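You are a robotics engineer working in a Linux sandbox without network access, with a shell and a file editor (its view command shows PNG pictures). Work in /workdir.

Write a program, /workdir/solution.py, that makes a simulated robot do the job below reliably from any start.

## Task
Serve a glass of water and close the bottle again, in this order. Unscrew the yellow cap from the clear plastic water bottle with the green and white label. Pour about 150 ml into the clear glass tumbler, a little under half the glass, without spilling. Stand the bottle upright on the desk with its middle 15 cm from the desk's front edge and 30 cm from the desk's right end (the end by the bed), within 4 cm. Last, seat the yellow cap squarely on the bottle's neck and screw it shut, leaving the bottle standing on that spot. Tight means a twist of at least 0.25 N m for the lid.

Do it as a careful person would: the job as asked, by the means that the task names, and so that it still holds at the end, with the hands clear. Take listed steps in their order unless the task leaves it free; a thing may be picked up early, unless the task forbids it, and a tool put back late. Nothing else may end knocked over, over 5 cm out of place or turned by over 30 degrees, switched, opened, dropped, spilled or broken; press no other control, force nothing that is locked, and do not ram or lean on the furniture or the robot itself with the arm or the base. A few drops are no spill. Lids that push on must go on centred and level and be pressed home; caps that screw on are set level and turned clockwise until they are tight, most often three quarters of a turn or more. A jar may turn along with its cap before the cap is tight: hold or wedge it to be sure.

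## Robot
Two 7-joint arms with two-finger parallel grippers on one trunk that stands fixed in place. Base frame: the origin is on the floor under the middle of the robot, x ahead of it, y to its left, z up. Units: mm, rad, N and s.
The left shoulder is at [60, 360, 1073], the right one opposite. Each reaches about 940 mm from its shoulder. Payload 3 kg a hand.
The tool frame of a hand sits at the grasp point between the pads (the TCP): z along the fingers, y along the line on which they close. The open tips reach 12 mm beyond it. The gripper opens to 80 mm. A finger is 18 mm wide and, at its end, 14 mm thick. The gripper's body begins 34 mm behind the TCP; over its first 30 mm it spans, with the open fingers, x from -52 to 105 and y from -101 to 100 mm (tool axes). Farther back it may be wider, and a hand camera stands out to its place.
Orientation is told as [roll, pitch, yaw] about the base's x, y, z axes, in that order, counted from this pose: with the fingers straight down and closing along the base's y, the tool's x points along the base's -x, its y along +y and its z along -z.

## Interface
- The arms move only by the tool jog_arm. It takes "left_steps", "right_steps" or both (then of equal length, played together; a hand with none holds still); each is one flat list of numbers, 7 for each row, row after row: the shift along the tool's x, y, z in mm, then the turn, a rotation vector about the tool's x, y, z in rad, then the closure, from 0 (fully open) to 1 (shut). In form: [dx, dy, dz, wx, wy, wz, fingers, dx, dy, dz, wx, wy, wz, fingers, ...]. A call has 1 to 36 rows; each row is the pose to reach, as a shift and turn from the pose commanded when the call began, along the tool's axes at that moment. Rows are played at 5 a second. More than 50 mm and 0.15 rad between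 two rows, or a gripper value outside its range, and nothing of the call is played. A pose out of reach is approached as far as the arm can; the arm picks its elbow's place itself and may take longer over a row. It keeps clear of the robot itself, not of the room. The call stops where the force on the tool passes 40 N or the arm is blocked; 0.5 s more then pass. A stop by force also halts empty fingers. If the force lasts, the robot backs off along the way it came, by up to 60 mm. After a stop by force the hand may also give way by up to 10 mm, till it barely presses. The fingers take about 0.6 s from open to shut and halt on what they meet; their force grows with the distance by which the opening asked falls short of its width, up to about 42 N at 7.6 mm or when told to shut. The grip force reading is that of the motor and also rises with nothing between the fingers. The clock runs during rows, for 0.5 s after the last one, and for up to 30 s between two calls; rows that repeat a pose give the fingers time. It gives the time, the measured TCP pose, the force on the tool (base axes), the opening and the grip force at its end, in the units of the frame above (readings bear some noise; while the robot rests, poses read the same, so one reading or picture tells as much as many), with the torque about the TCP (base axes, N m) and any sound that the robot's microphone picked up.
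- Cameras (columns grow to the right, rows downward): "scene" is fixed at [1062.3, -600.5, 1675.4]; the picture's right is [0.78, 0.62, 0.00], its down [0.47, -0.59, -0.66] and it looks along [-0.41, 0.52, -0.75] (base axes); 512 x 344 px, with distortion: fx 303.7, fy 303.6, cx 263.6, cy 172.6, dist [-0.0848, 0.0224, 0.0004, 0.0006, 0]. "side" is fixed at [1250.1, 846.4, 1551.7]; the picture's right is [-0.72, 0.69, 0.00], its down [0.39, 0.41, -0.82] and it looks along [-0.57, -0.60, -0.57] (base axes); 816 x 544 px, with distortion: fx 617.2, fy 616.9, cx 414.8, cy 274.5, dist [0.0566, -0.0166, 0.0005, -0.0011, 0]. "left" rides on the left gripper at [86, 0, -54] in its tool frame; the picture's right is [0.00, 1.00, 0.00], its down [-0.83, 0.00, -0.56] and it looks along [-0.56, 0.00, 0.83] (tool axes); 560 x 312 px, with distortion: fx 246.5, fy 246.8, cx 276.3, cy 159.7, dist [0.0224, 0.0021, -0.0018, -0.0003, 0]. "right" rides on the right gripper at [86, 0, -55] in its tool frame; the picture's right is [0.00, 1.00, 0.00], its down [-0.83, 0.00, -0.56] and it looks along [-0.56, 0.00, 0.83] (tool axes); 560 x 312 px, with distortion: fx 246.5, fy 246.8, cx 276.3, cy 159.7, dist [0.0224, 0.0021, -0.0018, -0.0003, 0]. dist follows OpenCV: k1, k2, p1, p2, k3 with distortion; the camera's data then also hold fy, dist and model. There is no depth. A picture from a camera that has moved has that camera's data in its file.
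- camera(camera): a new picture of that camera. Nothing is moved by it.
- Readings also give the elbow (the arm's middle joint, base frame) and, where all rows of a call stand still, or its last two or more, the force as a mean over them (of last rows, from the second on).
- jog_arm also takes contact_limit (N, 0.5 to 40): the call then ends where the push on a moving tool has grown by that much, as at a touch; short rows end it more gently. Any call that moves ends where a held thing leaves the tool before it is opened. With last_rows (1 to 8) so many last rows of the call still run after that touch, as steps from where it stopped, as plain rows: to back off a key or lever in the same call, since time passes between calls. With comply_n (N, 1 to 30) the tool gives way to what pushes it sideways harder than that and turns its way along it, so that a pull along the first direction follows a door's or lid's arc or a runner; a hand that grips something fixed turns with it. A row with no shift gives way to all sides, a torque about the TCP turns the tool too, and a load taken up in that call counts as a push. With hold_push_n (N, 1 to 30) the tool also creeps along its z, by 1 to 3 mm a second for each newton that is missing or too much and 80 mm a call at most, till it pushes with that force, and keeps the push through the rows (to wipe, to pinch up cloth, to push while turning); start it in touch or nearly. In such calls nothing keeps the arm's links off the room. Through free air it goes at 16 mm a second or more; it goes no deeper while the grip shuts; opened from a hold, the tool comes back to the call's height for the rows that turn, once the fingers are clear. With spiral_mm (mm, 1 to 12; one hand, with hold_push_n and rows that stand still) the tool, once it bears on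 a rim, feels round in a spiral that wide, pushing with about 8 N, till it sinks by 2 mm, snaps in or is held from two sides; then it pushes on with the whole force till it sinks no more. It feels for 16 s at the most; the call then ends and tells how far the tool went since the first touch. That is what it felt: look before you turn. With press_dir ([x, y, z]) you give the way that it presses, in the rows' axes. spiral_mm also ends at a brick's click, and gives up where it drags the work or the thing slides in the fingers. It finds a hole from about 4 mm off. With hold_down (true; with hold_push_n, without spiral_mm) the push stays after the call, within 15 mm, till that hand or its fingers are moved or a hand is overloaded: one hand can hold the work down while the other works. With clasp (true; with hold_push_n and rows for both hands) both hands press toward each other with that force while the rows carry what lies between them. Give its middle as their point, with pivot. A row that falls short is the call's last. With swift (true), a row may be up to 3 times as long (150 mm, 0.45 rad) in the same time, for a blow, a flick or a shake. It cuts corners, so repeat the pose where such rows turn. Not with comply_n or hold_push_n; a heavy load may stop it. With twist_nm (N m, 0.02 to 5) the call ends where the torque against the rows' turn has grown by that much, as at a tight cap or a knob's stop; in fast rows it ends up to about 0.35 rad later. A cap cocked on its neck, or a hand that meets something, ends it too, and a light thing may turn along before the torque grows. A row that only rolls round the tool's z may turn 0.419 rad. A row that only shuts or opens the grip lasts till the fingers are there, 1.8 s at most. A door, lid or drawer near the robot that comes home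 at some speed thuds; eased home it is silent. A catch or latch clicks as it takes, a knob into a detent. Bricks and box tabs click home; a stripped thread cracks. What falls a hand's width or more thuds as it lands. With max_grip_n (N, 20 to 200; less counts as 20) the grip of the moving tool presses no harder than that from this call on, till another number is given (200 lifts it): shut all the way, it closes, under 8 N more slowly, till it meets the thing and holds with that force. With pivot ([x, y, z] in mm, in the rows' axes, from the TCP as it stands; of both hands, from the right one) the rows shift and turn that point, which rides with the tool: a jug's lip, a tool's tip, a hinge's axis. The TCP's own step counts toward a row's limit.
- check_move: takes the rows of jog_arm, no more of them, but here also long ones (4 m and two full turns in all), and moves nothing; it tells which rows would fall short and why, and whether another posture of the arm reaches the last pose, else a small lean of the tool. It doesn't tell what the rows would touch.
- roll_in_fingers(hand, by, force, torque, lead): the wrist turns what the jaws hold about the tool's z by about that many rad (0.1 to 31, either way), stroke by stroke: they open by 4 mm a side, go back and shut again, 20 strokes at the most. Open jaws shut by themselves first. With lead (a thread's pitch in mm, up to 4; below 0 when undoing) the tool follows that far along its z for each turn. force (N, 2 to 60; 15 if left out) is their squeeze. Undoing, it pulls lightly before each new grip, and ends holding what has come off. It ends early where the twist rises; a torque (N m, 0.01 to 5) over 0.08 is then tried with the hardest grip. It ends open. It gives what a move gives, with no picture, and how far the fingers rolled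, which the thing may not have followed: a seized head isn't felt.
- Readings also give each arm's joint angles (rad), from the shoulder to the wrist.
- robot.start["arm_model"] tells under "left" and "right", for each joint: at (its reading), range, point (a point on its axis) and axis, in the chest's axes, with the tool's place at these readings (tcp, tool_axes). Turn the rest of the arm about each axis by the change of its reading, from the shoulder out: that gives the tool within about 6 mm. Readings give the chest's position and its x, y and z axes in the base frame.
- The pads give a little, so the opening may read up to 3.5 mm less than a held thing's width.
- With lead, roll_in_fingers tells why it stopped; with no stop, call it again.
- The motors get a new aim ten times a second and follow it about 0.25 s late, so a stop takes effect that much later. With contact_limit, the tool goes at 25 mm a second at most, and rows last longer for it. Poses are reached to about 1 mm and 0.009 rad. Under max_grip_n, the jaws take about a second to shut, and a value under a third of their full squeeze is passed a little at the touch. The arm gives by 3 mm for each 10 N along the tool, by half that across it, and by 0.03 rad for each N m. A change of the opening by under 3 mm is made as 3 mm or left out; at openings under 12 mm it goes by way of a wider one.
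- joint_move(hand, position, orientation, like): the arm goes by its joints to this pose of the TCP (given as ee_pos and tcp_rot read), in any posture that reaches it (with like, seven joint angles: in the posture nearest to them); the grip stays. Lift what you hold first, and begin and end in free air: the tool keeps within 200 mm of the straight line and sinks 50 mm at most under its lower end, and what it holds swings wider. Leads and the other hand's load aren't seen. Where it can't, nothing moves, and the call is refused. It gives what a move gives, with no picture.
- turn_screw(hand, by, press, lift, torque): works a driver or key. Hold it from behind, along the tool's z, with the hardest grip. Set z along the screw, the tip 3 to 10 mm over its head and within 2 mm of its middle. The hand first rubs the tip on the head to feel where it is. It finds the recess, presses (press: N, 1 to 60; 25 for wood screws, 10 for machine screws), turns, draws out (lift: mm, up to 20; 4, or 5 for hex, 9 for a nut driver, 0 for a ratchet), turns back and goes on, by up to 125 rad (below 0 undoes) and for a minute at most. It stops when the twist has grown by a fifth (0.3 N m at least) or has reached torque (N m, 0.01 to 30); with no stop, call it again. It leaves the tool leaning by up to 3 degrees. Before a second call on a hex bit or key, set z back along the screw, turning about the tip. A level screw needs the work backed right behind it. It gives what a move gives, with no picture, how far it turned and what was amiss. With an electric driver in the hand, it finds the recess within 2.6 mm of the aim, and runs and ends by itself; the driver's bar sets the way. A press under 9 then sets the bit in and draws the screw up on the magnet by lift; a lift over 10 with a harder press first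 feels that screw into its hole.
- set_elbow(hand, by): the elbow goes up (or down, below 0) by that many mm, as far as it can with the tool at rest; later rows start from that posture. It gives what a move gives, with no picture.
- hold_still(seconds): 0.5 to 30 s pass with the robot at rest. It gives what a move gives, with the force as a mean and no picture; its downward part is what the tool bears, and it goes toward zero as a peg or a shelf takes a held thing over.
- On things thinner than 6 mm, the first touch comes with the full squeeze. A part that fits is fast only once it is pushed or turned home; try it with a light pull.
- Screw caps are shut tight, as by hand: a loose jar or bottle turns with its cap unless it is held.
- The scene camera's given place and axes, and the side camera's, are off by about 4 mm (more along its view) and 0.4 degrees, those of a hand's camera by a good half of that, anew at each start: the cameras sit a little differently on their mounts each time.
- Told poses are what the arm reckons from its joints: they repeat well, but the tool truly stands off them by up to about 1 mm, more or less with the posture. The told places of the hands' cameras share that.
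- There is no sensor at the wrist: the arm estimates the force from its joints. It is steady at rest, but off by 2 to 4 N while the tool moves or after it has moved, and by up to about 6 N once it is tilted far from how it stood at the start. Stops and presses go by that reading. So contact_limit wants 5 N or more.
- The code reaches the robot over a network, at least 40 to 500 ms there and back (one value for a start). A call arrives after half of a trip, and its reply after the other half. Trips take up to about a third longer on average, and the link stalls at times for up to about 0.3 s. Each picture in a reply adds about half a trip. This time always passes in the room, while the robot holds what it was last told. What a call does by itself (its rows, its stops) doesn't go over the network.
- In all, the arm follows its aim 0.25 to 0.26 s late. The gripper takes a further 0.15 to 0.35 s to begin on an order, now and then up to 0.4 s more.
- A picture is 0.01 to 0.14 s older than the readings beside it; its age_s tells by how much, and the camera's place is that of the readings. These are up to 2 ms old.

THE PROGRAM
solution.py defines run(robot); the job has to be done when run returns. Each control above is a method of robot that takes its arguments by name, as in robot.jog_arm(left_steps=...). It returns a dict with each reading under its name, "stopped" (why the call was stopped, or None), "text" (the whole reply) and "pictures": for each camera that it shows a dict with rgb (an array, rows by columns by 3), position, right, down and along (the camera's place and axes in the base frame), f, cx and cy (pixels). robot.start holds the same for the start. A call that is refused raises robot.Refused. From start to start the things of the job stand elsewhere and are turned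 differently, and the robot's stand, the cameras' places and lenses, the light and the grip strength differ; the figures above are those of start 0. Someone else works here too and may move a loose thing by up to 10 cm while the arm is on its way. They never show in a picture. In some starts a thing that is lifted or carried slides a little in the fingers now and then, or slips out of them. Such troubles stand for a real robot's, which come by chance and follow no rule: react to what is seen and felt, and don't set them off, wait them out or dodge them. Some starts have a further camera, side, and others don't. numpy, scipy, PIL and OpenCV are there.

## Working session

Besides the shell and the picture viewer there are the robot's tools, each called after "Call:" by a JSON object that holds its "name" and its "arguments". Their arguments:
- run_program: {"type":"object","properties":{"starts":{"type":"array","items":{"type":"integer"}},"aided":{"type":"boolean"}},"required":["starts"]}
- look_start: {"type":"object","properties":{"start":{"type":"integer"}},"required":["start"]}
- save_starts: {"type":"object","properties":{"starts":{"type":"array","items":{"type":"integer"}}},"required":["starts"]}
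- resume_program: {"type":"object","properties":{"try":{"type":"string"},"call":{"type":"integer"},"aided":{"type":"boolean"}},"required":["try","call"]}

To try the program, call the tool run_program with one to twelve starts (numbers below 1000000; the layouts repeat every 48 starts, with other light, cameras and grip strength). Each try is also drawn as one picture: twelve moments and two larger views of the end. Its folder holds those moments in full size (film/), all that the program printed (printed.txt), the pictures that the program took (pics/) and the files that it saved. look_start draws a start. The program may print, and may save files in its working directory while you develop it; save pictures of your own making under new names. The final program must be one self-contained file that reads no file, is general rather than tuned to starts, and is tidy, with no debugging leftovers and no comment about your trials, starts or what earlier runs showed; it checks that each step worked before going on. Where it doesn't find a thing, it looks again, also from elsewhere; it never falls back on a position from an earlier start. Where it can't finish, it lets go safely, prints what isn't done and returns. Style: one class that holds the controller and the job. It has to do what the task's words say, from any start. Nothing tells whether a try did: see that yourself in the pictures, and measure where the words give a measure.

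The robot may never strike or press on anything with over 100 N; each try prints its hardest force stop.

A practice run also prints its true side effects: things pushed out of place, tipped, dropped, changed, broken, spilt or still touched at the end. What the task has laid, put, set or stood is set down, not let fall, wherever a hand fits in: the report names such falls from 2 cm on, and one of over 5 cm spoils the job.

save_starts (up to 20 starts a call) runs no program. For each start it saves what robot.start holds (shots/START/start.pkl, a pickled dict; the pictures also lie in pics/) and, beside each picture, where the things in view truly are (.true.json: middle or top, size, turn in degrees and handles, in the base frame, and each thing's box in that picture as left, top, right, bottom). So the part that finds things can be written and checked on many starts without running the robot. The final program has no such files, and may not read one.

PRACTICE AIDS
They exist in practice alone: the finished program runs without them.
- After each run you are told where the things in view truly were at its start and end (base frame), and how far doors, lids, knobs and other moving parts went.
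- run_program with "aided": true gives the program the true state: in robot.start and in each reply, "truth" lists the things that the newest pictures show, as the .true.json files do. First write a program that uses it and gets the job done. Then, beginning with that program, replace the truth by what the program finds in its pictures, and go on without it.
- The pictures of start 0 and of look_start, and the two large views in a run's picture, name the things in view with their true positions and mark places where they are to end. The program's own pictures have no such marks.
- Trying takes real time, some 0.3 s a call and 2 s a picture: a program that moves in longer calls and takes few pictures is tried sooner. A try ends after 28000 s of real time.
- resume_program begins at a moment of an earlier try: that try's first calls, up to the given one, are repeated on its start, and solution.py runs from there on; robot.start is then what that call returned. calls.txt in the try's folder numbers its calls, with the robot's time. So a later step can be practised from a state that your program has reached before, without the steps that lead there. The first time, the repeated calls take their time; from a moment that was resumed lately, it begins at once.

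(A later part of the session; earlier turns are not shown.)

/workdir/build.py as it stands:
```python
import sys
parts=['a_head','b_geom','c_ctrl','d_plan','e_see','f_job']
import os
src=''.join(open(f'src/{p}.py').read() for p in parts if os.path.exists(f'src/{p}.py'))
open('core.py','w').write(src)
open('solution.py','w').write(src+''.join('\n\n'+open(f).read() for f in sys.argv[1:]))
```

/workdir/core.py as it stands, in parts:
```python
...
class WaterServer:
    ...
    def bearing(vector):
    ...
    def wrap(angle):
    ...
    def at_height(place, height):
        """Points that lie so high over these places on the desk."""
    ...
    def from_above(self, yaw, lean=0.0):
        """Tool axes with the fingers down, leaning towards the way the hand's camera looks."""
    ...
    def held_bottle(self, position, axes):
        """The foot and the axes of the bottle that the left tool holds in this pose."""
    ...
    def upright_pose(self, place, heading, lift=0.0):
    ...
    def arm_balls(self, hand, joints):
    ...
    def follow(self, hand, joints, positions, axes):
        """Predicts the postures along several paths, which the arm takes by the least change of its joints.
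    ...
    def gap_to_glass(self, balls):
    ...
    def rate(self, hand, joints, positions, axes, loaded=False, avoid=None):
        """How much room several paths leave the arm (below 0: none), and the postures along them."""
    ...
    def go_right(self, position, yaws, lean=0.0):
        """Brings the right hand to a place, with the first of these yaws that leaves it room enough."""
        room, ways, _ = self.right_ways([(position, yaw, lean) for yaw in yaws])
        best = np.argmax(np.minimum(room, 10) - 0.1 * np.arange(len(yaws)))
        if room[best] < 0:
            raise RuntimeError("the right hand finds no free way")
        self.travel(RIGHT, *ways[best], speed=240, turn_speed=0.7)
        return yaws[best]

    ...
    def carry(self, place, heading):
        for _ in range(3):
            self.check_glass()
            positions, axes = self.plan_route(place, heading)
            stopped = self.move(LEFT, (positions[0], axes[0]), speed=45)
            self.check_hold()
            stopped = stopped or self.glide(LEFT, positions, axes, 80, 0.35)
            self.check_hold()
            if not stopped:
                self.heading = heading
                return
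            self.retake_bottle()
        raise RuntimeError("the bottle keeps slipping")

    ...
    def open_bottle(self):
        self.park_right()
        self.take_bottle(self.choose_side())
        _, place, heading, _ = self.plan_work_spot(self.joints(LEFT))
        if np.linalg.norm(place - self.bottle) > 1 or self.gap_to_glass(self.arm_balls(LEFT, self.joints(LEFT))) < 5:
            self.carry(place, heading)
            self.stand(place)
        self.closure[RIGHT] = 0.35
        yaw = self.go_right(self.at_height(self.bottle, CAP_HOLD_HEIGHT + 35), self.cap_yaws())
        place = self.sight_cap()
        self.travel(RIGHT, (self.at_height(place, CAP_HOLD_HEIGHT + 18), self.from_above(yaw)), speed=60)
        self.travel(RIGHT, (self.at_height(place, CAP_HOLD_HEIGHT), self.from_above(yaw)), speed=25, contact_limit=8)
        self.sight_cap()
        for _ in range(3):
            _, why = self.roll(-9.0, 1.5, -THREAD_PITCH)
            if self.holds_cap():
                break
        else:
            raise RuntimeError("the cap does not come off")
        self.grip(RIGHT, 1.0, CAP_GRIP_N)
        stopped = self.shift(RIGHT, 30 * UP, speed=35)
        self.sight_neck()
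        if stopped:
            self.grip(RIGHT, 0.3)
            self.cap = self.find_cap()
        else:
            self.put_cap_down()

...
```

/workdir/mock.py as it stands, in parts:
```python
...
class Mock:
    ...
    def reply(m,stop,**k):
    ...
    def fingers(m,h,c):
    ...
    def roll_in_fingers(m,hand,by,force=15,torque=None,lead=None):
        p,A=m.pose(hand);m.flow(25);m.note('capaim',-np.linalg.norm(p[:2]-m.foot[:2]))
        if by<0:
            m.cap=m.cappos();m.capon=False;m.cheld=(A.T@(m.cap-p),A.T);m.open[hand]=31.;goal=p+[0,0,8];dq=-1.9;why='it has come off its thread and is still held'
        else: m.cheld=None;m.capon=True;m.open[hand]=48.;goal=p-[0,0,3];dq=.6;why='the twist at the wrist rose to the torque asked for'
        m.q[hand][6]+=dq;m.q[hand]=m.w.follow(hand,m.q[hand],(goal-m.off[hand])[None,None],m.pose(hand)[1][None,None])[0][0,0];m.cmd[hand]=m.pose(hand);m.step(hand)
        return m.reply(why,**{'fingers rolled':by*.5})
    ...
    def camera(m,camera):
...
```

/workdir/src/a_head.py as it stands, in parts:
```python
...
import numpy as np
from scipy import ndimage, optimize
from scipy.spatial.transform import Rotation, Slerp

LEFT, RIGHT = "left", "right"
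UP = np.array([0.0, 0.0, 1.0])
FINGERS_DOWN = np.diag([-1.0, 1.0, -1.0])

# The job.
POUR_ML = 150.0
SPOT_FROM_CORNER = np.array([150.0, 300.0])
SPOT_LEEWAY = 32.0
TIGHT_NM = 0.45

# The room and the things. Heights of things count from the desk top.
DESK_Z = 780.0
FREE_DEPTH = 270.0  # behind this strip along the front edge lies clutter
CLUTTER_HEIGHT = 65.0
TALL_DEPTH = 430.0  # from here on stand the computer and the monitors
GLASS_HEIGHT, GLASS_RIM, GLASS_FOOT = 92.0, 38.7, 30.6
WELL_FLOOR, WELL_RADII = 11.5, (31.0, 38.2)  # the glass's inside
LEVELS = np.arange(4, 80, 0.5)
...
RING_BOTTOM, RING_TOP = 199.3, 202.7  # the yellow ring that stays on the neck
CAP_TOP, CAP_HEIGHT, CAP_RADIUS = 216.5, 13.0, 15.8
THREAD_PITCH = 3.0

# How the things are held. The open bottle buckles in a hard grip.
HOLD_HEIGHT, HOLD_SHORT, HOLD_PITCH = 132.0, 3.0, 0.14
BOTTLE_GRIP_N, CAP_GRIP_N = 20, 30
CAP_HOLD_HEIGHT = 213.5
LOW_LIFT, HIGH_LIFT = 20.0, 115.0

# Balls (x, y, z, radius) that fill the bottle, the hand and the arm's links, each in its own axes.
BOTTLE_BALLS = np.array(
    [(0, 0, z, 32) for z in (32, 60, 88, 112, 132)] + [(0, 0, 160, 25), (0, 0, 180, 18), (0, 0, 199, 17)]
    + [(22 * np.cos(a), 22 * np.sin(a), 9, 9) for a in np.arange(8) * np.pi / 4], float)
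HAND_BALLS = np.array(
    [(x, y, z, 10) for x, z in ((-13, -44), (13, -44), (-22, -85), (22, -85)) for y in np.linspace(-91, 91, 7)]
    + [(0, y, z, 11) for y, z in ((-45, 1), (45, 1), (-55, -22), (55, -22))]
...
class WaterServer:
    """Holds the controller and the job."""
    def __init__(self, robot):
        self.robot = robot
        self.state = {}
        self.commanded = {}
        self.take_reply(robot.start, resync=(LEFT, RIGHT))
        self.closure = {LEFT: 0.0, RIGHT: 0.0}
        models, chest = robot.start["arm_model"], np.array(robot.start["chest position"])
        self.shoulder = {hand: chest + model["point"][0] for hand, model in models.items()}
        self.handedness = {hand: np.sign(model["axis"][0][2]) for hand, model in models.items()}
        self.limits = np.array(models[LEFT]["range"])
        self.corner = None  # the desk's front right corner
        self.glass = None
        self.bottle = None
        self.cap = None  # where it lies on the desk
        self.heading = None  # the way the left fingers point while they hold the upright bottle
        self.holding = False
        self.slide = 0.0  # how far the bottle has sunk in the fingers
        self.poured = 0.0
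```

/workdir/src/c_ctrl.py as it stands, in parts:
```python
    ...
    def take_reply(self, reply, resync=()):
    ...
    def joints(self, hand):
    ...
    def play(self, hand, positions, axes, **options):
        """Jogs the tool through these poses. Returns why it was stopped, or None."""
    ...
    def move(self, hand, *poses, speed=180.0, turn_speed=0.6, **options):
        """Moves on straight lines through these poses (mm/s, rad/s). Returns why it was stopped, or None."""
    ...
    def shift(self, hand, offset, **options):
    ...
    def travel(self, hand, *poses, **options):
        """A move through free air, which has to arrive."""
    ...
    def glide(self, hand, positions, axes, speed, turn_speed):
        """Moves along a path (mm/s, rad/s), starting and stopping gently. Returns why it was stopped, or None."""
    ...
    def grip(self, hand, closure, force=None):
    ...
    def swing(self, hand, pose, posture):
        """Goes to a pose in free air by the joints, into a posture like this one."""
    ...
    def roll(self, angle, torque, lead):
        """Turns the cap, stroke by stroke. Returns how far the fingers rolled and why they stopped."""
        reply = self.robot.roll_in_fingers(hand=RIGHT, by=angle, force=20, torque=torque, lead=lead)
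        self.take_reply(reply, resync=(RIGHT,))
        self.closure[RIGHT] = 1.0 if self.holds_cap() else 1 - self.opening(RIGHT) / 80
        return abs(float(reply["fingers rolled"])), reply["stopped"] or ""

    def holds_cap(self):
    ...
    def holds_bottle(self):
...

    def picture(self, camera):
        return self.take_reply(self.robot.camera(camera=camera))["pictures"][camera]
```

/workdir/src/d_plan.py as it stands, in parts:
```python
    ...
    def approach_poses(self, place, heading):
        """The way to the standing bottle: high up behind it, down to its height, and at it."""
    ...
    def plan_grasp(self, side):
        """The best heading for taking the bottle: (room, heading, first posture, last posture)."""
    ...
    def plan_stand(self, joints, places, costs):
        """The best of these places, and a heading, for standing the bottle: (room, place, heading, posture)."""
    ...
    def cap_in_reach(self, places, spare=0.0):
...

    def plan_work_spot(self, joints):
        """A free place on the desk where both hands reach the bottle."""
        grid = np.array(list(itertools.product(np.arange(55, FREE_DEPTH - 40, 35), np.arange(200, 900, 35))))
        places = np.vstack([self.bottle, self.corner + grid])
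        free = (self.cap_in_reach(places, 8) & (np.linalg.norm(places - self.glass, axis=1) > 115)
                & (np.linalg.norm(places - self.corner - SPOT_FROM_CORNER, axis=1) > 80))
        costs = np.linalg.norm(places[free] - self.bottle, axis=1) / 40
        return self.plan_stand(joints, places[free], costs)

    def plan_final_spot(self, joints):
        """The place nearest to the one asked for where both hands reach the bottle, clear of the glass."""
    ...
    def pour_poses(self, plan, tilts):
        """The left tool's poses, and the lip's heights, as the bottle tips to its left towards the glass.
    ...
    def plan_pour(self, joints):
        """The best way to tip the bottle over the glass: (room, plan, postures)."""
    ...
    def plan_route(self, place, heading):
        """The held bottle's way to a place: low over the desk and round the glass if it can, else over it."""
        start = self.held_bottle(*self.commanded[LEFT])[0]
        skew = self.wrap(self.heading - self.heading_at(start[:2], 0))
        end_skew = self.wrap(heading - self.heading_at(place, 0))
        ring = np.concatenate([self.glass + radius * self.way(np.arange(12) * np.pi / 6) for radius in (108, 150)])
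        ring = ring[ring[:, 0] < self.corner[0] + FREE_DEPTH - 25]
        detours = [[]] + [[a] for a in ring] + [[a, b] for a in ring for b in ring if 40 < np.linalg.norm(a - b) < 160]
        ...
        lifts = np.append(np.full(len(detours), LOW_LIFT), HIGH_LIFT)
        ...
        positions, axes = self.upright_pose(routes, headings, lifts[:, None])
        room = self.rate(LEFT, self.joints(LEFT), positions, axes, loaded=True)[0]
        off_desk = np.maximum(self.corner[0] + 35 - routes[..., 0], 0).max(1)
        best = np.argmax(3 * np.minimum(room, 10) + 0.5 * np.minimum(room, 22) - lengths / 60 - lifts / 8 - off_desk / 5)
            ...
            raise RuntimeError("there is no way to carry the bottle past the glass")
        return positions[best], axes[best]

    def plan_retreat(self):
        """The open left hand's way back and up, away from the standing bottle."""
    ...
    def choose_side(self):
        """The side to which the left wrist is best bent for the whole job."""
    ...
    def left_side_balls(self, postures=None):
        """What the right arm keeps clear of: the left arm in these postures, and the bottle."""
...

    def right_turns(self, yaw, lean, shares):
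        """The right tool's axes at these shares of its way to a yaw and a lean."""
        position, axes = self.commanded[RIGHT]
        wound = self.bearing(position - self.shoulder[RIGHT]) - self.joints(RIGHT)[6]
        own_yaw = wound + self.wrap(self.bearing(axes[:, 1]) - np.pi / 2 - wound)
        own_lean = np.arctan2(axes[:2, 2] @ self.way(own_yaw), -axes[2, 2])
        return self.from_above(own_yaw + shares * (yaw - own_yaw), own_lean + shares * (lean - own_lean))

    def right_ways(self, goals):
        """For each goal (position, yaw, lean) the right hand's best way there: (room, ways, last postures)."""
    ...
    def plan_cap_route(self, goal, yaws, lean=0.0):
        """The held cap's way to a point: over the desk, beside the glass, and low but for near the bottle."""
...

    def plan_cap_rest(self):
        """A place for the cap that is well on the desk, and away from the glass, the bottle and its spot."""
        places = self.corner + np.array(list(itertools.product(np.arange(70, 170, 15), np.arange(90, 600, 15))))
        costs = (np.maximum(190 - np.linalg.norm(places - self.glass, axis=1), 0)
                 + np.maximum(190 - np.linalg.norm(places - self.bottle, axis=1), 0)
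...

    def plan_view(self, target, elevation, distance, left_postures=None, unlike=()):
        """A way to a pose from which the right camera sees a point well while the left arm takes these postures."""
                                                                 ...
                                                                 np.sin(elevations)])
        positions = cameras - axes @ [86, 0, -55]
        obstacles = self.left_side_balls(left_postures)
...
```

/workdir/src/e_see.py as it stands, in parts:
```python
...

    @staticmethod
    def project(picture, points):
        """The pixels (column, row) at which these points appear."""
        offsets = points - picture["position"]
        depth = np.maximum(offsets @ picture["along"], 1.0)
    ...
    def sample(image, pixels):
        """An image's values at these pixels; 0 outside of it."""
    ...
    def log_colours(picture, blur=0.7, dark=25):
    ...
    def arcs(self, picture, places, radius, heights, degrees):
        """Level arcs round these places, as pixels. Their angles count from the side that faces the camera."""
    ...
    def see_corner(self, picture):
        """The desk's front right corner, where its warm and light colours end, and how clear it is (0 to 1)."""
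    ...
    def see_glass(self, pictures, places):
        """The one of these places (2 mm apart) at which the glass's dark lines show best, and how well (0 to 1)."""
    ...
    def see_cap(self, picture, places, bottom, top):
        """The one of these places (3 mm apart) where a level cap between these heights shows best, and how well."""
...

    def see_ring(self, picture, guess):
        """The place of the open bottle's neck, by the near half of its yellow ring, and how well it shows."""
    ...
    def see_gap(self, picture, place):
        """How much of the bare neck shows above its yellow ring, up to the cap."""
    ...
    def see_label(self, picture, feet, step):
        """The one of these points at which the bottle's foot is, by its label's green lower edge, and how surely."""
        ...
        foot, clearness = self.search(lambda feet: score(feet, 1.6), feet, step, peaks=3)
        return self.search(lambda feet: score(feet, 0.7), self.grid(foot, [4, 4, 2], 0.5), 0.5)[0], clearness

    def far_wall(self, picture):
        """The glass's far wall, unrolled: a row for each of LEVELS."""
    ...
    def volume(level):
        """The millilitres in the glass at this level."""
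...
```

```bash
cd /workdir && cp -r src src_old && python3 - <<'E'
import re
def sub(f,a,b):
    s=open(f).read();assert a in s,(f,a);open(f,'w').write(s.replace(a,b,1))
H='src/a_head.py'
sub(H,'''SPOT_LEEWAY = 32.0
TIGHT_NM = 0.45
''','''SPOT_LEEWAY = 28.0
TIGHT_NM = 0.45
STEPS = ("unscrewing the cap", "pouring the water", "standing the bottle on its spot", "screwing the cap shut")
''')
sub(H,'''DESK_Z = 780.0
''','''DESK_Z = 780.0
EDGE_SHADE = 5.0  # the cloth's colours fade so far inside the desk's edges
''')
sub(H,'''THREAD_PITCH = 3.0
''','''THREAD_PITCH = 3.0
SHUT_GAP, SEATED_GAP = 2.2, 5.6  # between ring and cap

# The flow: each rad of tilt past its onset lets so many ml out, which take so many seconds to follow.
ML_PER_RAD, FLOW_LAG = 1090.0, 3.3
FIRST_TILT, LAST_TILT = np.radians(60), np.radians(97)

# Places and yaws from which the hands look down, high over everything on the desk.
CORNER_VIEWS = ((770, -250, 1130, -1.4), (700, -330, 1160, -0.9), (620, -380, 1160, -1.6), (560, -420, 1180, -0.2))
DESK_VIEWS = {
    LEFT: ((650, 270, 1190, 0), (660, 440, 1190, 0), (690, 330, 1170, 0.9), (670, 130, 1170, -0.8), (560, 200, 1180, 0)),
    RIGHT: ((650, -120, 1160, 0), (680, -60, 1150, 0.9), (680, -300, 1130, 0.4))}
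LOOK_HEIGHT = 42.0  # of the right tool over a cap or a neck that it aims at
''')
sub(H,"HOLD_HEIGHT, HOLD_SHORT, HOLD_PITCH = 132.0, 3.0, 0.14","HOLD_HEIGHT, HOLD_SHORT, HOLD_PITCH = 132.0, 4.0, 0.14")
sub(H,'''LOW_LIFT, HIGH_LIFT = 20.0, 115.0
''','''LOW_LIFT, HIGH_LIFT, CARRY_STEP = 20.0, 115.0, 30.0
FLIP_LEANS = (0.42, -0.96)
''')
s=open(H).read();s=s[:s.index("        self.corner = None")]+'''        self.start_joints = self.joints(LEFT)
        self.mount_error = {LEFT: np.zeros(3), RIGHT: np.zeros(3)}  # of the hands' cameras, in the tools' axes
        self.corner = None  # the desk's front right corner
        self.glass = None
        self.bottle = None
        self.cap = None  # where it lies on the desk
        self.heading = None  # the way the left fingers point while they hold the upright bottle
        self.holding = False
        self.first_hold = None  # where the label showed the bottle's foot just after it was gripped
        self.slide = 0.0  # how far the bottle has sunk in the fingers since
        self.pour_plan, self.tilt = None, 0.0
        self.level, self.poured = 0.0, 0.0
        self.steps_done = 0
''';open(H,'w').write(s)

C='src/c_ctrl.py'
sub(C,'''    def picture(self, camera):
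        return self.take_reply(self.robot.camera(camera=camera))["pictures"][camera]
''','''    def picture(self, hand):
        picture = dict(self.take_reply(self.robot.camera(camera=hand))["pictures"][hand])
        picture["position"] = picture["position"] - self.pose(hand)[1] @ self.mount_error[hand]
        return picture
''')

E_='src/e_see.py'
sub(E_,"self.grid(foot, [4, 4, 2], 0.5), 0.5)[0], clearness","self.grid(foot, 2.1 * step, step / 4), step / 4)[0], clearness")
s=open(E_).read();a=s.index("    def far_wall(");b=s.index("    @staticmethod\n    def volume")
s=s[:a]+'''    def far_wall(self, picture, first):
        """The glass's far wall, unrolled: a row for each of LEVELS, as bright as it would be in the first picture."""
        around = self.way(self.bearing(self.glass - picture["position"][:2]) + np.radians(np.linspace(-50, 50, 41)))
        radii = np.interp(LEVELS, [WELL_FLOOR, GLASS_HEIGHT], WELL_RADII)
        points = self.at_height(self.glass + radii[:, None, None] * around, LEVELS[:, None])
        colours = self.log_colours(picture)
        gain = np.median((colours - self.log_colours(first))[::4, ::4], axis=(0, 1))
        return self.sample(colours, self.project(picture, points)) - gain

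    @staticmethod
    def water_level(wall, dry_wall, first_level, last_level):
        """How high the water stands: up to there the far wall looks otherwise than it did when it was dry."""
        changed = np.clip((np.linalg.norm(wall - dry_wall, axis=-1) - 0.11) / 0.06, -1, 1).mean(1)
        wet = np.cumsum(changed * (LEVELS > max(first_level, WELL_FLOOR - 3))) / 2
        wet[(LEVELS < last_level - 3) | (LEVELS > max(last_level, WELL_FLOOR) + 18)] = -np.inf
        return LEVELS[np.argmax(wet)] - 1 if wet.max() > 1 else first_level

'''+s[b:];open(E_,'w').write(s)
sub(E_,'''    def see_ring(''','''    def see_hollow(self, picture, place):
        """Whether the cap on the desk lies open side up: then its rim is lighter than what lies just inside it."""
        red = self.log_colours(picture, 0.5, 10)[..., 0]
        rim, inside = (self.sample(red, self.arcs(picture, place[None], CAP_RADIUS - inset, CAP_HEIGHT,
                                                  np.arange(0, 360, 15))) for inset in (1.2, 4.3))
        return np.median(rim - inside) > 0.15

    def see_ring(''')

P='src/d_plan.py'
sub(P,'''    def plan_work_spot(self, joints):
        """A free place on the desk where both hands reach the bottle."""
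        grid = np.array(list(itertools.product(np.arange(55, FREE_DEPTH - 40, 35), np.arange(200, 900, 35))))
        places = np.vstack([self.bottle, self.corner + grid])
        free = (self.cap_in_reach(places, 8) & (np.linalg.norm(places - self.glass, axis=1) > 115)
                & (np.linalg.norm(places - self.corner - SPOT_FROM_CORNER, axis=1) > 80))
        costs = np.linalg.norm(places[free] - self.bottle, axis=1) / 40
        return self.plan_stand(joints, places[free], costs)
''','''    def plan_free_spot(self, suits):
        """A free place near the bottle's own that suits, and a heading: (room, place, heading, posture)."""
        grid = np.array(list(itertools.product(np.arange(55, FREE_DEPTH - 40, 35), np.arange(200, 1000, 35))))
        places = np.vstack([self.bottle, self.corner + grid])
        places = places[suits(places) & (np.linalg.norm(places - self.glass, axis=1) > 115)]
        if not len(places):
            raise RuntimeError("there is no free place for the bottle")
        return self.plan_stand(self.joints(LEFT), places, np.linalg.norm(places - self.bottle, axis=1) / 40)
''')
sub(P,'''        """The held bottle's way to a place: low over the desk and round the glass if it can, else over it."""''','''        """The held bottle's way to a place, low and round the glass if it can: (positions, axes, postures)."""''')
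sub(P,'''        room = self.rate(LEFT, self.joints(LEFT), positions, axes, loaded=True)[0]
        off_desk''','''        room, postures = self.rate(LEFT, self.joints(LEFT), positions, axes, loaded=True)
        off_desk''')
sub(P,"        return positions[best], axes[best]\n","        return positions[best], axes[best], postures[best]\n")
sub(P,'''    def plan_cap_rest(self):
        """A place for the cap that is well on the desk, and away from the glass, the bottle and its spot."""
        places = self.corner + np.array(list(itertools.product(np.arange(70, 170, 15), np.arange(90, 600, 15))))
''','''    def plan_pick(self, leans):
        """The right hand's way to over the cap on the desk, with one of these leans: (way, yaw, lean), or None."""
        yaws = self.cap_yaws()[0] + np.radians([0, 30, -30, 60, -60, 90, -90, 120, -120, 150, -150, 180, -180])
        for lean in leans:
            axes = self.from_above(yaws, lean)
            backs = np.array([LOOK_HEIGHT - CAP_HEIGHT / 2, 18, 3])
            positions = self.at_height(self.cap, self.pinch_height(lean) + 3) - backs[:, None] * axes[:, None, :, 2]
            room, ways, postures = self.right_ways([(position, yaw, lean) for position, yaw in zip(positions[:, 0], yaws)])
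            room = np.minimum(room, self.rate(RIGHT, postures, positions, np.repeat(axes[:, None], len(backs), 1),
                                              avoid=self.left_side_balls())[0])
            best = np.argmax(np.minimum(room, 4) - 0.05 * np.arange(len(yaws)))
            if room[best] > 1:
                return ways[best], yaws[best], lean
        return None

    def plan_flip(self):
        """The yaw at which the right hand has most room to swing over the cap."""
        yaws = np.radians(np.arange(-135, 226, 22.5))
        position = self.at_height(self.cap, 24)
        room, _, postures = self.right_ways([(position + 30 * UP, yaw, FLIP_LEANS[0]) for yaw in yaws])
        axes = self.from_above(yaws[:, None], np.linspace(*FLIP_LEANS, 8))
        room = np.minimum(room, self.rate(RIGHT, postures, np.broadcast_to(position, axes.shape[:-1]), axes,
                                          avoid=self.left_side_balls())[0])
        if room.max() < 0:
            raise RuntimeError("there is no room to turn the cap over")
        return yaws[np.argmax(room)]

    def plan_cap_rest(self):
        """A place for the cap that is well on the desk, and away from the glass, the bottle and its spot."""
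        places = self.corner + np.array(list(itertools.product(np.arange(70, 170, 15), np.arange(90, 600, 15))))
''')
sub(P,'''    def right_turns(self, yaw, lean, shares):
        """The right tool's axes at these shares of its way to a yaw and a lean."""
        position, axes = self.commanded[RIGHT]
        wound = self.bearing(position - self.shoulder[RIGHT]) - self.joints(RIGHT)[6]
        own_yaw = wound + self.wrap(self.bearing(axes[:, 1]) - np.pi / 2 - wound)
        own_lean = np.arctan2(axes[:2, 2] @ self.way(own_yaw), -axes[2, 2])
''','''    def right_attitude(self):
        """The right tool's yaw, counted as its wrist is wound, and its lean."""
        position, axes = self.commanded[RIGHT]
        wound = self.bearing(position - self.shoulder[RIGHT]) - self.joints(RIGHT)[6]
        yaw = wound + self.wrap(self.bearing(axes[:, 1]) - np.pi / 2 - wound)
        return yaw, np.arctan2(axes[:2, 2] @ self.way(yaw), -axes[2, 2])

    def cap_yaws(self):
        """Yaws at which the right camera sees the neck past the left hand and the wrist can turn both ways."""
        middle = self.bearing(self.bottle - self.shoulder[RIGHT][:2]) + 0.4
        yaws = middle + self.wrap(self.heading + np.radians([90, -90, 120, -120, 60, -60]) - middle)
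        return yaws[np.argsort(np.abs(yaws - middle) + [0, 0, 0.8, 0.8, 1.0, 1.0])]

    @staticmethod
    def pinch_height(lean):
        """The tool's height at which its finger tips just clear the desk."""
        return 12 * np.cos(lean) + 9 * abs(np.sin(lean)) + 1.5

    def right_turns(self, yaw, lean, shares):
        """The right tool's axes at these shares of its way to a yaw and a lean."""
        own_yaw, own_lean = self.right_attitude()
''')
E
cat > src/f_job.py <<'E'

    # ---------------------------------------------------------------- finding things

    def go_right(self, position, yaws, lean=0.0):
        """Brings the right hand to a place, with the first of these yaws that leaves it room. Tells if it could."""
        room, ways, _ = self.right_ways([(position, yaw, lean) for yaw in yaws])
        best = np.argmax(np.minimum(room, 10) - 0.1 * np.arange(len(yaws)))
        if room[best] > 0:
            self.travel(RIGHT, *ways[best], speed=240, turn_speed=0.7)
        return room[best] > 0

    def park_right(self):
        if not self.go_right(self.shoulder[RIGHT] + [540, -20, 20], [0.9, 0.0, 1.8], 0.25):
            raise RuntimeError("the right hand finds no free way")

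    def go_to_view(self, place, height, elevation, distance, **wishes):
        """Brings the right camera to where it sees a point. Tells if it could."""
        way = self.plan_view(self.at_height(place, height), elevation, distance, **wishes)
        if way is not None:
            self.travel(RIGHT, *way, speed=240, turn_speed=0.7)
        return way is not None

    def look_down(self, hand, view):
        self.travel(hand, (np.array(view[:3], float), self.from_above(view[3])), speed=240, turn_speed=0.7)
        return self.picture(hand)

    def desk_places(self, step):
        return self.grid(self.corner + [155.0, 620.0], [145, 610], step)

    def find_corner(self):
        for view in CORNER_VIEWS:
            corner, clearness = self.see_corner(self.look_down(RIGHT, view))
            if clearness > 0.7:
                self.corner = corner - EDGE_SHADE
                return
        raise RuntimeError("the desk's corner is not to be seen")

    def find_bottle(self, pictures):
        """Adds pictures from the left hand to these till one of them shows the bottle's cap."""
        for view in DESK_VIEWS[LEFT]:
            pictures.append(self.look_down(LEFT, view))
            place, clearness = max((self.see_cap(picture, self.desk_places(3.0), RING_BOTTOM, CAP_TOP)
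                                    for picture in pictures), key=lambda result: result[1])
            if clearness > 0.55:
                self.bottle = place
                self.travel(LEFT, (self.shoulder[LEFT] + [440, 60, 127], self.from_above(0)), speed=240)
                return
        raise RuntimeError("the bottle is not to be seen")

    def find_glass(self, pictures=()):
        """Looks at the glass's likeliest place from several sides, till two looks agree. Tells if they did."""
        places = self.desk_places(2.0)
        places = places[np.linalg.norm(places - self.bottle, axis=1) > 60]
        if pictures:
            self.glass = self.see_glass(pictures, places)[0]
        finds, cameras = [], []
        for elevation, distance in ((0.95, 290), (0.95, 290), (1.1, 290), (0.85, 260), (1.1, 360), (0.95, 290)):
            if not self.go_to_view(self.glass, 50, elevation, distance, unlike=cameras):
                continue
            picture = self.picture(RIGHT)
            cameras.append(picture["position"])
            place, clearness = self.see_glass([picture], self.grid(self.glass, 10, 2.0))
            rival, rival_clearness = self.see_glass([picture], places)
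            if rival_clearness > max(clearness + 0.15, 0.55):
                finds, place, clearness = [], rival, rival_clearness
            if clearness > 0.42:
                finds.append((place, clearness))
                self.glass = np.average([find[0] for find in finds], 0, [find[1] ** 2 for find in finds])
            if len(finds) > 1 and sum(find[1] for find in finds) > 1.15:
                return True
        return False

    def survey(self):
        pictures = [self.look_down(RIGHT, DESK_VIEWS[RIGHT][0])]
        self.find_corner()
        self.find_bottle(pictures)
        further_views = list(DESK_VIEWS[RIGHT][1:])
        while not self.find_glass(pictures):
            if not further_views:
                raise RuntimeError("the glass is not to be seen")
            *position, yaw = further_views.pop(0)
            self.go_right(np.array(position, float), [yaw])
            pictures = [self.picture(RIGHT)]

    def stand_by(self, postures):
        """Takes the right hand out of the way of the left arm in these postures, to where it sees the glass."""
        if not self.go_to_view(self.glass, 50, 0.95, 290, left_postures=postures):
            self.park_right()

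    def glass_stays(self, postures):
        """Whether the empty glass still stands where it stood. If it does not show there, it is sought anew."""
        known = self.glass
        if not self.poured and self.see_glass([self.picture(RIGHT)], self.grid(known, 6, 2.0))[1] < 0.42:
            if not self.find_glass():
                raise RuntimeError("the glass is no longer to be seen")
            self.stand_by(postures)
        return np.linalg.norm(self.glass - known) < 9

    def sight_bottle(self, reach):
        """Sees from the open left hand where the bottle stands. Tells if it did."""
        step = np.array([2.0, 2.0, 1.5])
        foot, clearness = self.see_label(self.picture(LEFT),
                                         self.grid(self.at_height(self.bottle, 0), [reach, reach, 3], step), step)
        if clearness > 0.55:
            self.bottle = foot[:2]
        return clearness > 0.55

    def sight_held_bottle(self, guess, reach, step):
        """Where the label shows the foot (ahead, left, up) from where the left hand should hold it, and how well."""
        picture = self.picture(LEFT)
        foot, axes = self.held_bottle(*self.pose(LEFT))
        picture.update({name: picture[name] @ axes for name in ("right", "down", "along")},
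                       position=(picture["position"] - foot) @ axes + (DESK_Z - self.slide) * UP)
        foot, clearness = self.see_label(picture, self.grid(guess + DESK_Z * UP, reach, step), step)
        return foot - DESK_Z * UP, clearness

    def sight_cap(self, reach):
        """Looks for the cap on the desk round its last place. Tells if it shows, and if it lies open side up."""
        picture = self.picture(RIGHT)
        places = self.desk_places(3.0)
        places = np.vstack([self.cap, places[np.linalg.norm(places - self.cap, axis=1) < reach]])
        place, clearness = self.see_cap(picture, places, 0, CAP_HEIGHT)
        if clearness < (0.32 if reach < 50 else 0.45):
            return False, False
        self.cap = place
        return True, self.see_hollow(picture, place)

    def find_cap(self):
        """Finds the cap on the desk, starting from its last place. Tells if it lies open side up."""
        last, cameras = self.cap, []
        for offset in (0, 0, 0, -160, 160, -320, 320):
            target = np.clip(last + [0, offset], self.corner + 90, self.corner + [FREE_DEPTH - 90, 900])
            if self.go_to_view(target, 0, 1.1, 330, unlike=cameras):
                cameras.append(self.commanded[RIGHT][0] + self.commanded[RIGHT][1] @ CAMERA_PLACE)
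                if self.sight_cap(600)[0] and self.go_to_view(self.cap, 0, 1.0, 200):
                    seen, upturned = self.sight_cap(20)
                    if seen:
                        return upturned
        raise RuntimeError("the cap is not to be seen")

    def sight_shut_cap(self):
        """The place of the cap on the bottle, how well it shows, and its gap to the ring."""
        picture = self.picture(RIGHT)
        place, clearness = self.see_cap(picture, self.grid(self.bottle, 15, 3.0), RING_BOTTOM, CAP_TOP)
        return place, clearness, self.see_gap(picture, place if clearness > 0.3 else self.bottle)

    def centre_over_cap(self):
        """Looks at the cap on the bottle with the hand turned several ways, which tells how its camera is off."""
        position = self.at_height(self.bottle, (RING_BOTTOM + CAP_TOP) / 2 + LOOK_HEIGHT)
        main_yaw = self.cap_yaws()[0]
        side = 1 if self.right_attitude()[0] > main_yaw else -1
        rows, places = [], []
        for turn in (1.5, 0, -1.5, -0.8, 0.8):
            if self.go_right(position, [main_yaw + side * turn]):
                place, clearness, _ = self.sight_shut_cap()
                if clearness > 0.5:
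                    rows.append(np.hstack([np.eye(2), self.pose(RIGHT)[1][:2, :2]]))
                    places.append(place)
            if len(rows) > 1 and np.linalg.cond(np.vstack(rows)) < 3.5:
                fit = np.linalg.lstsq(np.vstack(rows), np.concatenate(places), rcond=None)[0]
                self.mount_error[RIGHT][:2] += fit[2:]
                return fit[:2]
        raise RuntimeError("the cap on the bottle is not to be seen")

    # ---------------------------------------------------------------- handling the bottle

    def take_bottle(self):
        for _ in range(4):
            room, self.heading, first, last = self.plan_grasp(self.choose_side())
            if room < -4:
                raise RuntimeError("the left hand has no room to take the bottle")
            high, behind, _ = self.approach_poses(self.bottle, self.heading)
            postures = np.array([(self.joints(LEFT) + first) / 2, first, (first + last) / 2, last])
            self.stand_by(postures)
            self.swing(LEFT, high, first)
            if not self.glass_stays(postures):
                continue
            self.travel(LEFT, behind)
            expected = self.bottle
            seen = self.sight_bottle(120)
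            if seen and np.linalg.norm(self.bottle - expected) < 16:
                self.close_in(55)
                return
            self.travel(LEFT, high)
            if not seen:
                self.park_right()
                self.swing(LEFT, (np.array(DESK_VIEWS[LEFT][0][:3], float), self.from_above(0)), self.start_joints)
                self.find_bottle([])
        raise RuntimeError("the bottle is not where it was seen")

    def close_in(self, distance):
        """Brings the open left hand round the standing bottle from so far behind it, looking as it nears, and grips."""
        for short, reach in ((distance, 50), (min(distance, 14), 14), (0, 0)):
            position, axes = self.upright_pose(self.bottle, self.heading)
            self.travel(LEFT, (position - np.append(short * self.way(self.heading), 0), axes), speed=60)
            if reach and not (self.sight_bottle(reach) or self.sight_bottle(2 * reach)):
                raise RuntimeError("the bottle does not stand before the left hand")
        self.grip(LEFT, 1.0, BOTTLE_GRIP_N)
        self.holding = self.holds_bottle()
        if not self.holding:
            raise RuntimeError("the left hand missed the bottle")
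        self.first_hold = self.sight_held_bottle(np.array([6.0, 0, 0]), [8, 6, 4], np.full(3, 1.5))[0]

    def check_hold(self):
        """Sees how far the bottle has sunk in the fingers. Tells if it is still held well."""
        foot, clearness = self.sight_held_bottle(self.first_hold, [0, 3, 13], np.array([0.01, 1.5, 1.0]))
        if clearness < 0.4 or not self.holds_bottle():
            return False
        self.slide = max(self.first_hold[2] - foot[2], 0.0)
        if not self.tilt:  # the hanging bottle is in the middle of the fingers, whatever the camera says
            self.mount_error[LEFT][1] += 0.7 * foot[1]
            self.first_hold[1] = 0.3 * foot[1]
        return self.slide < (9 if self.tilt else 4.5)

    def set_down(self):
        """Lowers the upright bottle till it stands."""
        foot, axes = self.held_bottle(*self.commanded[LEFT])
        self.bottle, self.heading = foot[:2], self.bearing(axes[:, 0])
        if foot[2] > DESK_Z + LOW_LIFT + 5:
            self.move(LEFT, self.upright_pose(self.bottle, self.heading, LOW_LIFT), speed=45)
        for _ in range(2):
            self.move(LEFT, self.upright_pose(self.bottle, self.heading, -6), speed=15, contact_limit=5)
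            if self.held_bottle(*self.pose(LEFT))[0][2] < DESK_Z + 3:
                break

    def release_bottle(self):
        self.grip(LEFT, 0.0)
        self.holding, self.slide = False, 0.0

    def regrip(self):
        """Stands the bottle where it is, lets it settle by itself, and takes it afresh."""
        self.set_down()
        self.release_bottle()
        position, axes = self.upright_pose(self.bottle, self.heading)
        distances = np.array([55.0, 40, 25, 10, 0])
        backs = np.append(self.way(self.heading), 0) * distances[:, None]
        room = self.rate(LEFT, self.joints(LEFT), np.repeat((position - backs)[:, None], 2, 1),
                         np.broadcast_to(axes, (len(distances), 2, 3, 3)))[0]
        best = np.argmax(np.minimum(room, 6) + distances / 100)
        self.shift(LEFT, -backs[best], speed=45)
        self.close_in(distances[best])

    def walk(self, positions, axes):
        """Takes the bottle along a path in short steps, feeling after each if the fingers still have it."""
        run = np.append(0, np.cumsum(np.linalg.norm(np.diff(positions, axis=0), axis=1) + 1e-3))
        stops = np.linspace(0, run[-1], 1 + int(np.ceil(run[-1] / CARRY_STEP)))
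        poses = zip(np.stack([np.interp(stops, run, column) for column in positions.T], -1),
                    Slerp(run, Rotation.from_matrix(axes))(stops).as_matrix())
        for pose in poses:
            opening = self.opening(LEFT)
            if self.move(LEFT, pose, speed=52, turn_speed=0.3) or self.opening(LEFT) < opening - 3.2:
                return False
        return True

    def carry(self, place, heading):
        """Carries the bottle to over a place. If it slips on the way, it is stood and taken afresh."""
        for _ in range(6):
            positions, axes, postures = self.plan_route(place, heading)
            self.stand_by(postures[::3])
            if not self.glass_stays(postures[::3]):
                return False
            if self.walk(positions, axes) and self.check_hold():
                self.bottle, self.heading = place, heading
                return True
            self.regrip()
        raise RuntimeError("the bottle keeps slipping")

    def bring_to(self, planner):
        """Carries the bottle to the place that a planner picks, and picks anew if the glass was moved meanwhile."""
        for _ in range(3):
            room, place, heading, _ = planner()
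            if room < -2:
                raise RuntimeError("there is no room to stand the bottle")
            if self.carry(place, heading):
                return
        raise RuntimeError("the glass keeps being moved")

    def tip(self, tilt, speed, turn_speed):
        """Tips the bottle towards the glass, or back. Returns why it was stopped, or None."""
        positions, axes, _ = self.pour_poses(self.pour_plan, np.linspace(self.tilt, tilt, 40))
        stopped = None if self.tilt else self.move(LEFT, (positions[0], axes[0]), speed=45)
        stopped = stopped or self.glide(LEFT, positions, axes, speed, turn_speed)
        self.tilt = np.arccos(min(self.held_bottle(*self.pose(LEFT))[1][2, 2], 1)) if stopped else tilt
        return stopped

    # ---------------------------------------------------------------- handling the cap

    def unscrew(self, place):
        """Turns the cap off the neck, which is at this place, and lifts it."""
        self.closure[RIGHT] = 0.35
        if not self.go_right(self.at_height(place, CAP_HOLD_HEIGHT + 20), self.cap_yaws()):
            raise RuntimeError("the right hand finds no way to the cap")
        for _ in range(4):
            if self.move(RIGHT, (self.at_height(place, CAP_HOLD_HEIGHT), self.from_above(self.right_attitude()[0])),
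                         speed=25, contact_limit=8) and self.pose(RIGHT)[0][2] > DESK_Z + CAP_HOLD_HEIGHT + 7:
                self.shift(RIGHT, 10 * UP, speed=25)
                continue
            self.roll(-9.0, 1.5, -THREAD_PITCH)
            if self.holds_cap():
                self.grip(RIGHT, 1.0, CAP_GRIP_N)
            stopped = self.shift(RIGHT, 24 * UP, speed=25, contact_limit=10)
            if self.see_gap(self.picture(RIGHT), place) > SEATED_GAP + 2 and not (stopped and self.holds_cap()):
                self.cap = place
                return
            self.grip(RIGHT, 0.35)
        raise RuntimeError("the cap does not come off")

    def carry_cap(self, goal, yaws, lean=0.0):
        """Carries the cap to a point. Tells if it is still held; if not, notes where it was lost."""
        stopped = self.glide(RIGHT, *self.plan_cap_route(goal, yaws, lean), 170, 0.7)
        if stopped or not self.holds_cap():
            self.cap = self.pose(RIGHT)[0][:2]
        return not stopped and self.holds_cap()

    def put_cap_down(self, place):
        own_yaw, lean = self.right_attitude()
        lean = lean if abs(lean) > 0.2 else 0.0
        yaws = sorted([-0.6, 0.2, 1.0, 1.8, 2.6], key=lambda yaw: abs(yaw - own_yaw))
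        if self.carry_cap(self.at_height(place, self.pinch_height(lean) + 11), yaws, lean):
            self.shift(RIGHT, -15 * UP, speed=15, contact_limit=5)
            self.cap = place
        elif self.holds_cap():
            return
        self.grip(RIGHT, 0.3)
        self.shift(RIGHT, -(LOOK_HEIGHT - CAP_HEIGHT / 2) * self.commanded[RIGHT][1][:, 2], speed=70)

    def pick_cap(self, leans):
        """Takes the cap from the desk, leaning the hand as little as there is room for. Tells if there was room."""
        self.closure[RIGHT] = 0.3
        plan = self.plan_pick(leans)
        if plan is None:
            return False
        way, yaw, lean = plan
        self.travel(RIGHT, *way, speed=240, turn_speed=0.7)
        if self.sight_cap(14)[0] or lean:
            position, axes = self.at_height(self.cap, self.pinch_height(lean)), self.from_above(yaw, lean)
            self.travel(RIGHT, (position - 17 * axes[:, 2], axes), speed=60)
            self.move(RIGHT, (position, axes), speed=25, contact_limit=8)
            self.grip(RIGHT, 1.0, CAP_GRIP_N)
            if not self.holds_cap():
                self.grip(RIGHT, 0.3)
                self.shift(RIGHT, -35 * axes[:, 2], speed=70)
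        return True

    def turn_cap_over(self):
        """Rolls the upturned cap onto its edge with one swing of the hand, and on over it with a second one."""
        yaw = self.plan_flip()
        before, after = (self.from_above(yaw, lean) for lean in FLIP_LEANS)
        self.closure[RIGHT] = 0.3
        self.go_right(self.at_height(self.cap, 54), [yaw], FLIP_LEANS[0])
        self.sight_cap(14)
        low, high = self.at_height(self.cap, self.pinch_height(FLIP_LEANS[0])), self.at_height(self.cap, 34)
        for _ in range(2):
            self.move(RIGHT, (low, before), speed=25, contact_limit=8)
            self.grip(RIGHT, 1.0, CAP_GRIP_N)
            self.move(RIGHT, (high, before), (high, after), speed=60)
            self.move(RIGHT, (low - 4 * UP, after), speed=12, contact_limit=5)
            self.grip(RIGHT, 0.5)
            self.move(RIGHT, (low + 4 * UP, after), (low + 4 * UP, before), speed=60)
        self.shift(RIGHT, 45 * UP, speed=70)

    def lay_cap_aside(self):
        """Gets the cap to lie open side down where the right hand can take it while the bottle is on its spot."""
        for _ in range(8):
            rest = self.plan_cap_rest()
            if self.holds_cap():
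                self.put_cap_down(rest)
                if self.holds_cap():
                    continue
            self.closure[RIGHT] = 0.3
            seen, upturned = self.sight_cap(14)
            if not seen or upturned:
                upturned = self.find_cap()
            if np.linalg.norm(self.cap - rest) < 30:
                if not upturned:
                    return
                self.turn_cap_over()
            elif not self.pick_cap((0.0, -0.5, 0.35, -0.9)):
                cap = self.cap
                self.bring_to(lambda: self.plan_free_spot(lambda places: np.linalg.norm(places - cap, axis=1) > 270))
                self.set_down()
        raise RuntimeError("the cap cannot be got ready")

    def seat_cap(self):
        """Brings the held cap to the neck and sets it on the thread. Tells if it sits there."""
        height = (RING_BOTTOM + RING_TOP) / 2 + LOOK_HEIGHT
        if not self.carry_cap(self.at_height(self.bottle, height + 4), self.cap_yaws()):
            return False
        place, axes = self.bottle, self.commanded[RIGHT][1]
        for _ in range(2):
            seen, clearness = self.see_ring(self.picture(RIGHT), place)
            place = seen if clearness > 0.2 else place
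            self.move(RIGHT, (self.at_height(place, height - 4), axes), speed=30)
        for spiral in (0, 6, 10):
            if not self.holds_cap():
                break
            if spiral:
                self.shift(RIGHT, 0 * UP, hold_push_n=6, spiral_mm=spiral)
                self.commanded[RIGHT] = self.pose(RIGHT)
            else:
                self.move(RIGHT, (self.at_height(place, CAP_HOLD_HEIGHT), axes), speed=12, contact_limit=5)
            if self.holds_cap() and self.see_gap(self.picture(RIGHT), self.pose(RIGHT)[0][:2]) < SEATED_GAP:
                return True
        self.cap = self.bottle
        self.move(RIGHT, (np.append(self.pose(RIGHT)[0][:2], DESK_Z + height), axes), speed=25)
        return False

    def tighten(self):
        """Screws the seated cap shut. Tells if it is; if not, it is off the neck again."""
        tight = False
        for _ in range(3):
            tight = "torque asked" in self.roll(12.0, TIGHT_NM, THREAD_PITCH)
            if tight:
                break
        self.grip(RIGHT, 0.3)
        self.shift(RIGHT, 34 * UP, speed=60)
        place, clearness, gap = self.sight_shut_cap()
        if tight and gap < SHUT_GAP:
            return True
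        self.cap = self.bottle
        if gap < SEATED_GAP + 2 or clearness > 0.45:
            self.unscrew(place)
        return False

    # ---------------------------------------------------------------- the job

    def open_bottle(self):
        def suits(places):
            return self.cap_in_reach(places, 8) & (np.linalg.norm(places - self.corner - SPOT_FROM_CORNER, axis=1) > 80)

        self.take_bottle()
        if (np.linalg.norm(self.plan_free_spot(suits)[1] - self.bottle) > 1
                or self.gap_to_glass(self.arm_balls(LEFT, self.joints(LEFT))) < 5):
            self.bring_to(lambda: self.plan_free_spot(suits))
            self.set_down()
        self.closure[RIGHT] = 0.35
        self.unscrew(self.centre_over_cap())
        self.lay_cap_aside()

    def meter(self):
        """Tips the bottle on in small steps, watching the water rise, till enough of it will have flowed.

        For many onsets of the flow it reckons what would have flowed, and goes by the one that fits the pictures.
        """
        first = self.picture(RIGHT)
        dry_wall, first_level, before, time = self.far_wall(first, first), self.level, self.poured, self.state["t"]
        onsets = self.tilt + np.arange(0, 0.75, 0.001)
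        flowed, misfit, best = np.zeros(len(onsets)), np.zeros(len(onsets)), 0
        for _ in range(60):
            aim = onsets[best] + min(flowed[best] + 60, POUR_ML + 15 - before) / ML_PER_RAD
            step, opening = np.clip(aim - self.tilt, -0.01, 0.035), self.opening(LEFT)
            stopped = self.play(LEFT, *self.pour_poses(self.pour_plan, self.tilt + step * np.array([0.5, 1]))[:2])
            self.tilt += step
            wall = self.far_wall(self.picture(RIGHT), first)
            self.level = self.water_level(wall, dry_wall, first_level, self.level)
            dry = LEVELS > (self.level + 7 if self.level else 0)
            dry_wall[dry] += 0.7 * (wall - dry_wall)[dry]
            flowed += (np.maximum(ML_PER_RAD * (self.tilt - 0.4 * step - onsets) - flowed, 0)
                       * (1 - np.exp((time - self.state["t"]) / FLOW_LAG)))
            misfit = 0.7 * misfit + np.minimum(np.abs(before + flowed - self.volume(self.level)), 25)
            best, time = np.argmin(misfit), self.state["t"]
            flow = max(ML_PER_RAD * (self.tilt - onsets[best]) - flowed[best], 0) / FLOW_LAG
            self.poured = before + flowed[best] + (0.8 * flow if flowed[best] else 0)
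            if stopped or self.opening(LEFT) < opening - 3.2 or self.poured > POUR_ML - 4:
                break
            if self.tilt > LAST_TILT or (self.tilt > np.pi / 2 and not self.level):
                raise RuntimeError("not enough water shows in the glass")

    def pour(self):
        for _ in range(5):
            if not self.poured and not self.find_glass():
                raise RuntimeError("the glass is no longer to be seen")
            room, self.pour_plan, postures = self.plan_pour(self.joints(LEFT))
            if room < -2:
                raise RuntimeError("there is no room to tip the bottle over the glass")
            start = self.held_bottle(*self.pour_poses(self.pour_plan, np.zeros(1))[:2])[0][0, :2]
            if not self.carry(start, self.pour_plan[0]):
                continue
            self.stand_by(postures[::2])
            if not self.glass_stays(postures[::2]):
                continue
            if not any(self.go_to_view(self.glass, 50, elevation, 240, left_postures=postures[::2])
                       for elevation in (0.45, 0.65)):
                raise RuntimeError("there is no place from which to watch the water")
            if not self.tip(FIRST_TILT, 90, 0.3) and self.check_hold():
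                self.meter()
            self.tip(0.0, 120, 0.5)
            if not self.check_hold():
                self.regrip()
            if self.poured > POUR_ML - 15:
                return
        raise RuntimeError("the bottle keeps slipping")

    def stand_on_spot(self):
        self.bring_to(lambda: self.plan_final_spot(self.joints(LEFT)))
        self.regrip()

    def on_spot(self):
        return np.linalg.norm(self.bottle - self.corner - SPOT_FROM_CORNER) < SPOT_LEEWAY + 7

    def close_bottle(self):
        for _ in range(5):
            if not self.on_spot():
                self.stand_on_spot()
            if self.pick_cap((0.0,)) and self.holds_cap() and self.seat_cap() and self.tighten():
                return
            self.lay_cap_aside()
        raise RuntimeError("the cap does not go on")

    def clear_left(self):
        if self.tilt:
            self.tip(0.0, 120, 0.5)
        if self.holding and self.steps_done < len(STEPS):
            self.set_down()
        if self.heading is not None:
            self.release_bottle()
            self.travel(LEFT, *self.plan_retreat(), speed=90)

    def clear_right(self):
        if self.holds_cap() and self.closure[RIGHT] == 1:
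            self.put_cap_down(self.plan_cap_rest())
        if self.steps_done == len(STEPS) and self.sight_shut_cap()[2] > SHUT_GAP:
            print("The shut bottle no longer shows on its spot.")
        if self.glass is not None:
            self.park_right()

    def serve(self):
        try:
            self.survey()
            for step in (self.open_bottle, self.pour, self.stand_on_spot, self.close_bottle):
                step()
                self.steps_done += 1
        except (RuntimeError, self.robot.Refused) as trouble:
            print(f"Gave up: {trouble}. Not done: {', '.join(STEPS[self.steps_done:])}.")
        for clear in (self.clear_left, self.clear_right):
            try:
                clear()
            except (RuntimeError, self.robot.Refused) as trouble:
                print(f"A hand is not clear: {trouble}.")


def run(robot):
    WaterServer(robot).serve()
E
python3 - <<'E'
def sub(f,a,b):
    s=open(f).read();assert a in s,(f,a);open(f,'w').write(s.replace(a,b,1))
sub('/workdir/src/c_ctrl.py','''Returns how far the fingers rolled and why they stopped."""''','''Returns why the fingers stopped."""''')
sub('/workdir/src/c_ctrl.py','''        return abs(float(reply["fingers rolled"])), reply["stopped"] or ""''','''        return reply["stopped"] or ""''')
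sub('/workdir/src/a_head.py','''FINGERS_DOWN = np.diag([-1.0, 1.0, -1.0])
''','''FINGERS_DOWN = np.diag([-1.0, 1.0, -1.0])
CAMERA_PLACE = np.array([86.0, 0.0, -55.0])  # in the tool's axes
''')
sub('/workdir/src/a_head.py','from scipy import ndimage, optimize\n','')
sub('/workdir/src/d_plan.py','axes @ [86, 0, -55]','axes @ CAMERA_PLACE')
E
cd /workdir && python3 build.py && python3 -c "import core"
```

```text
(no output)
```

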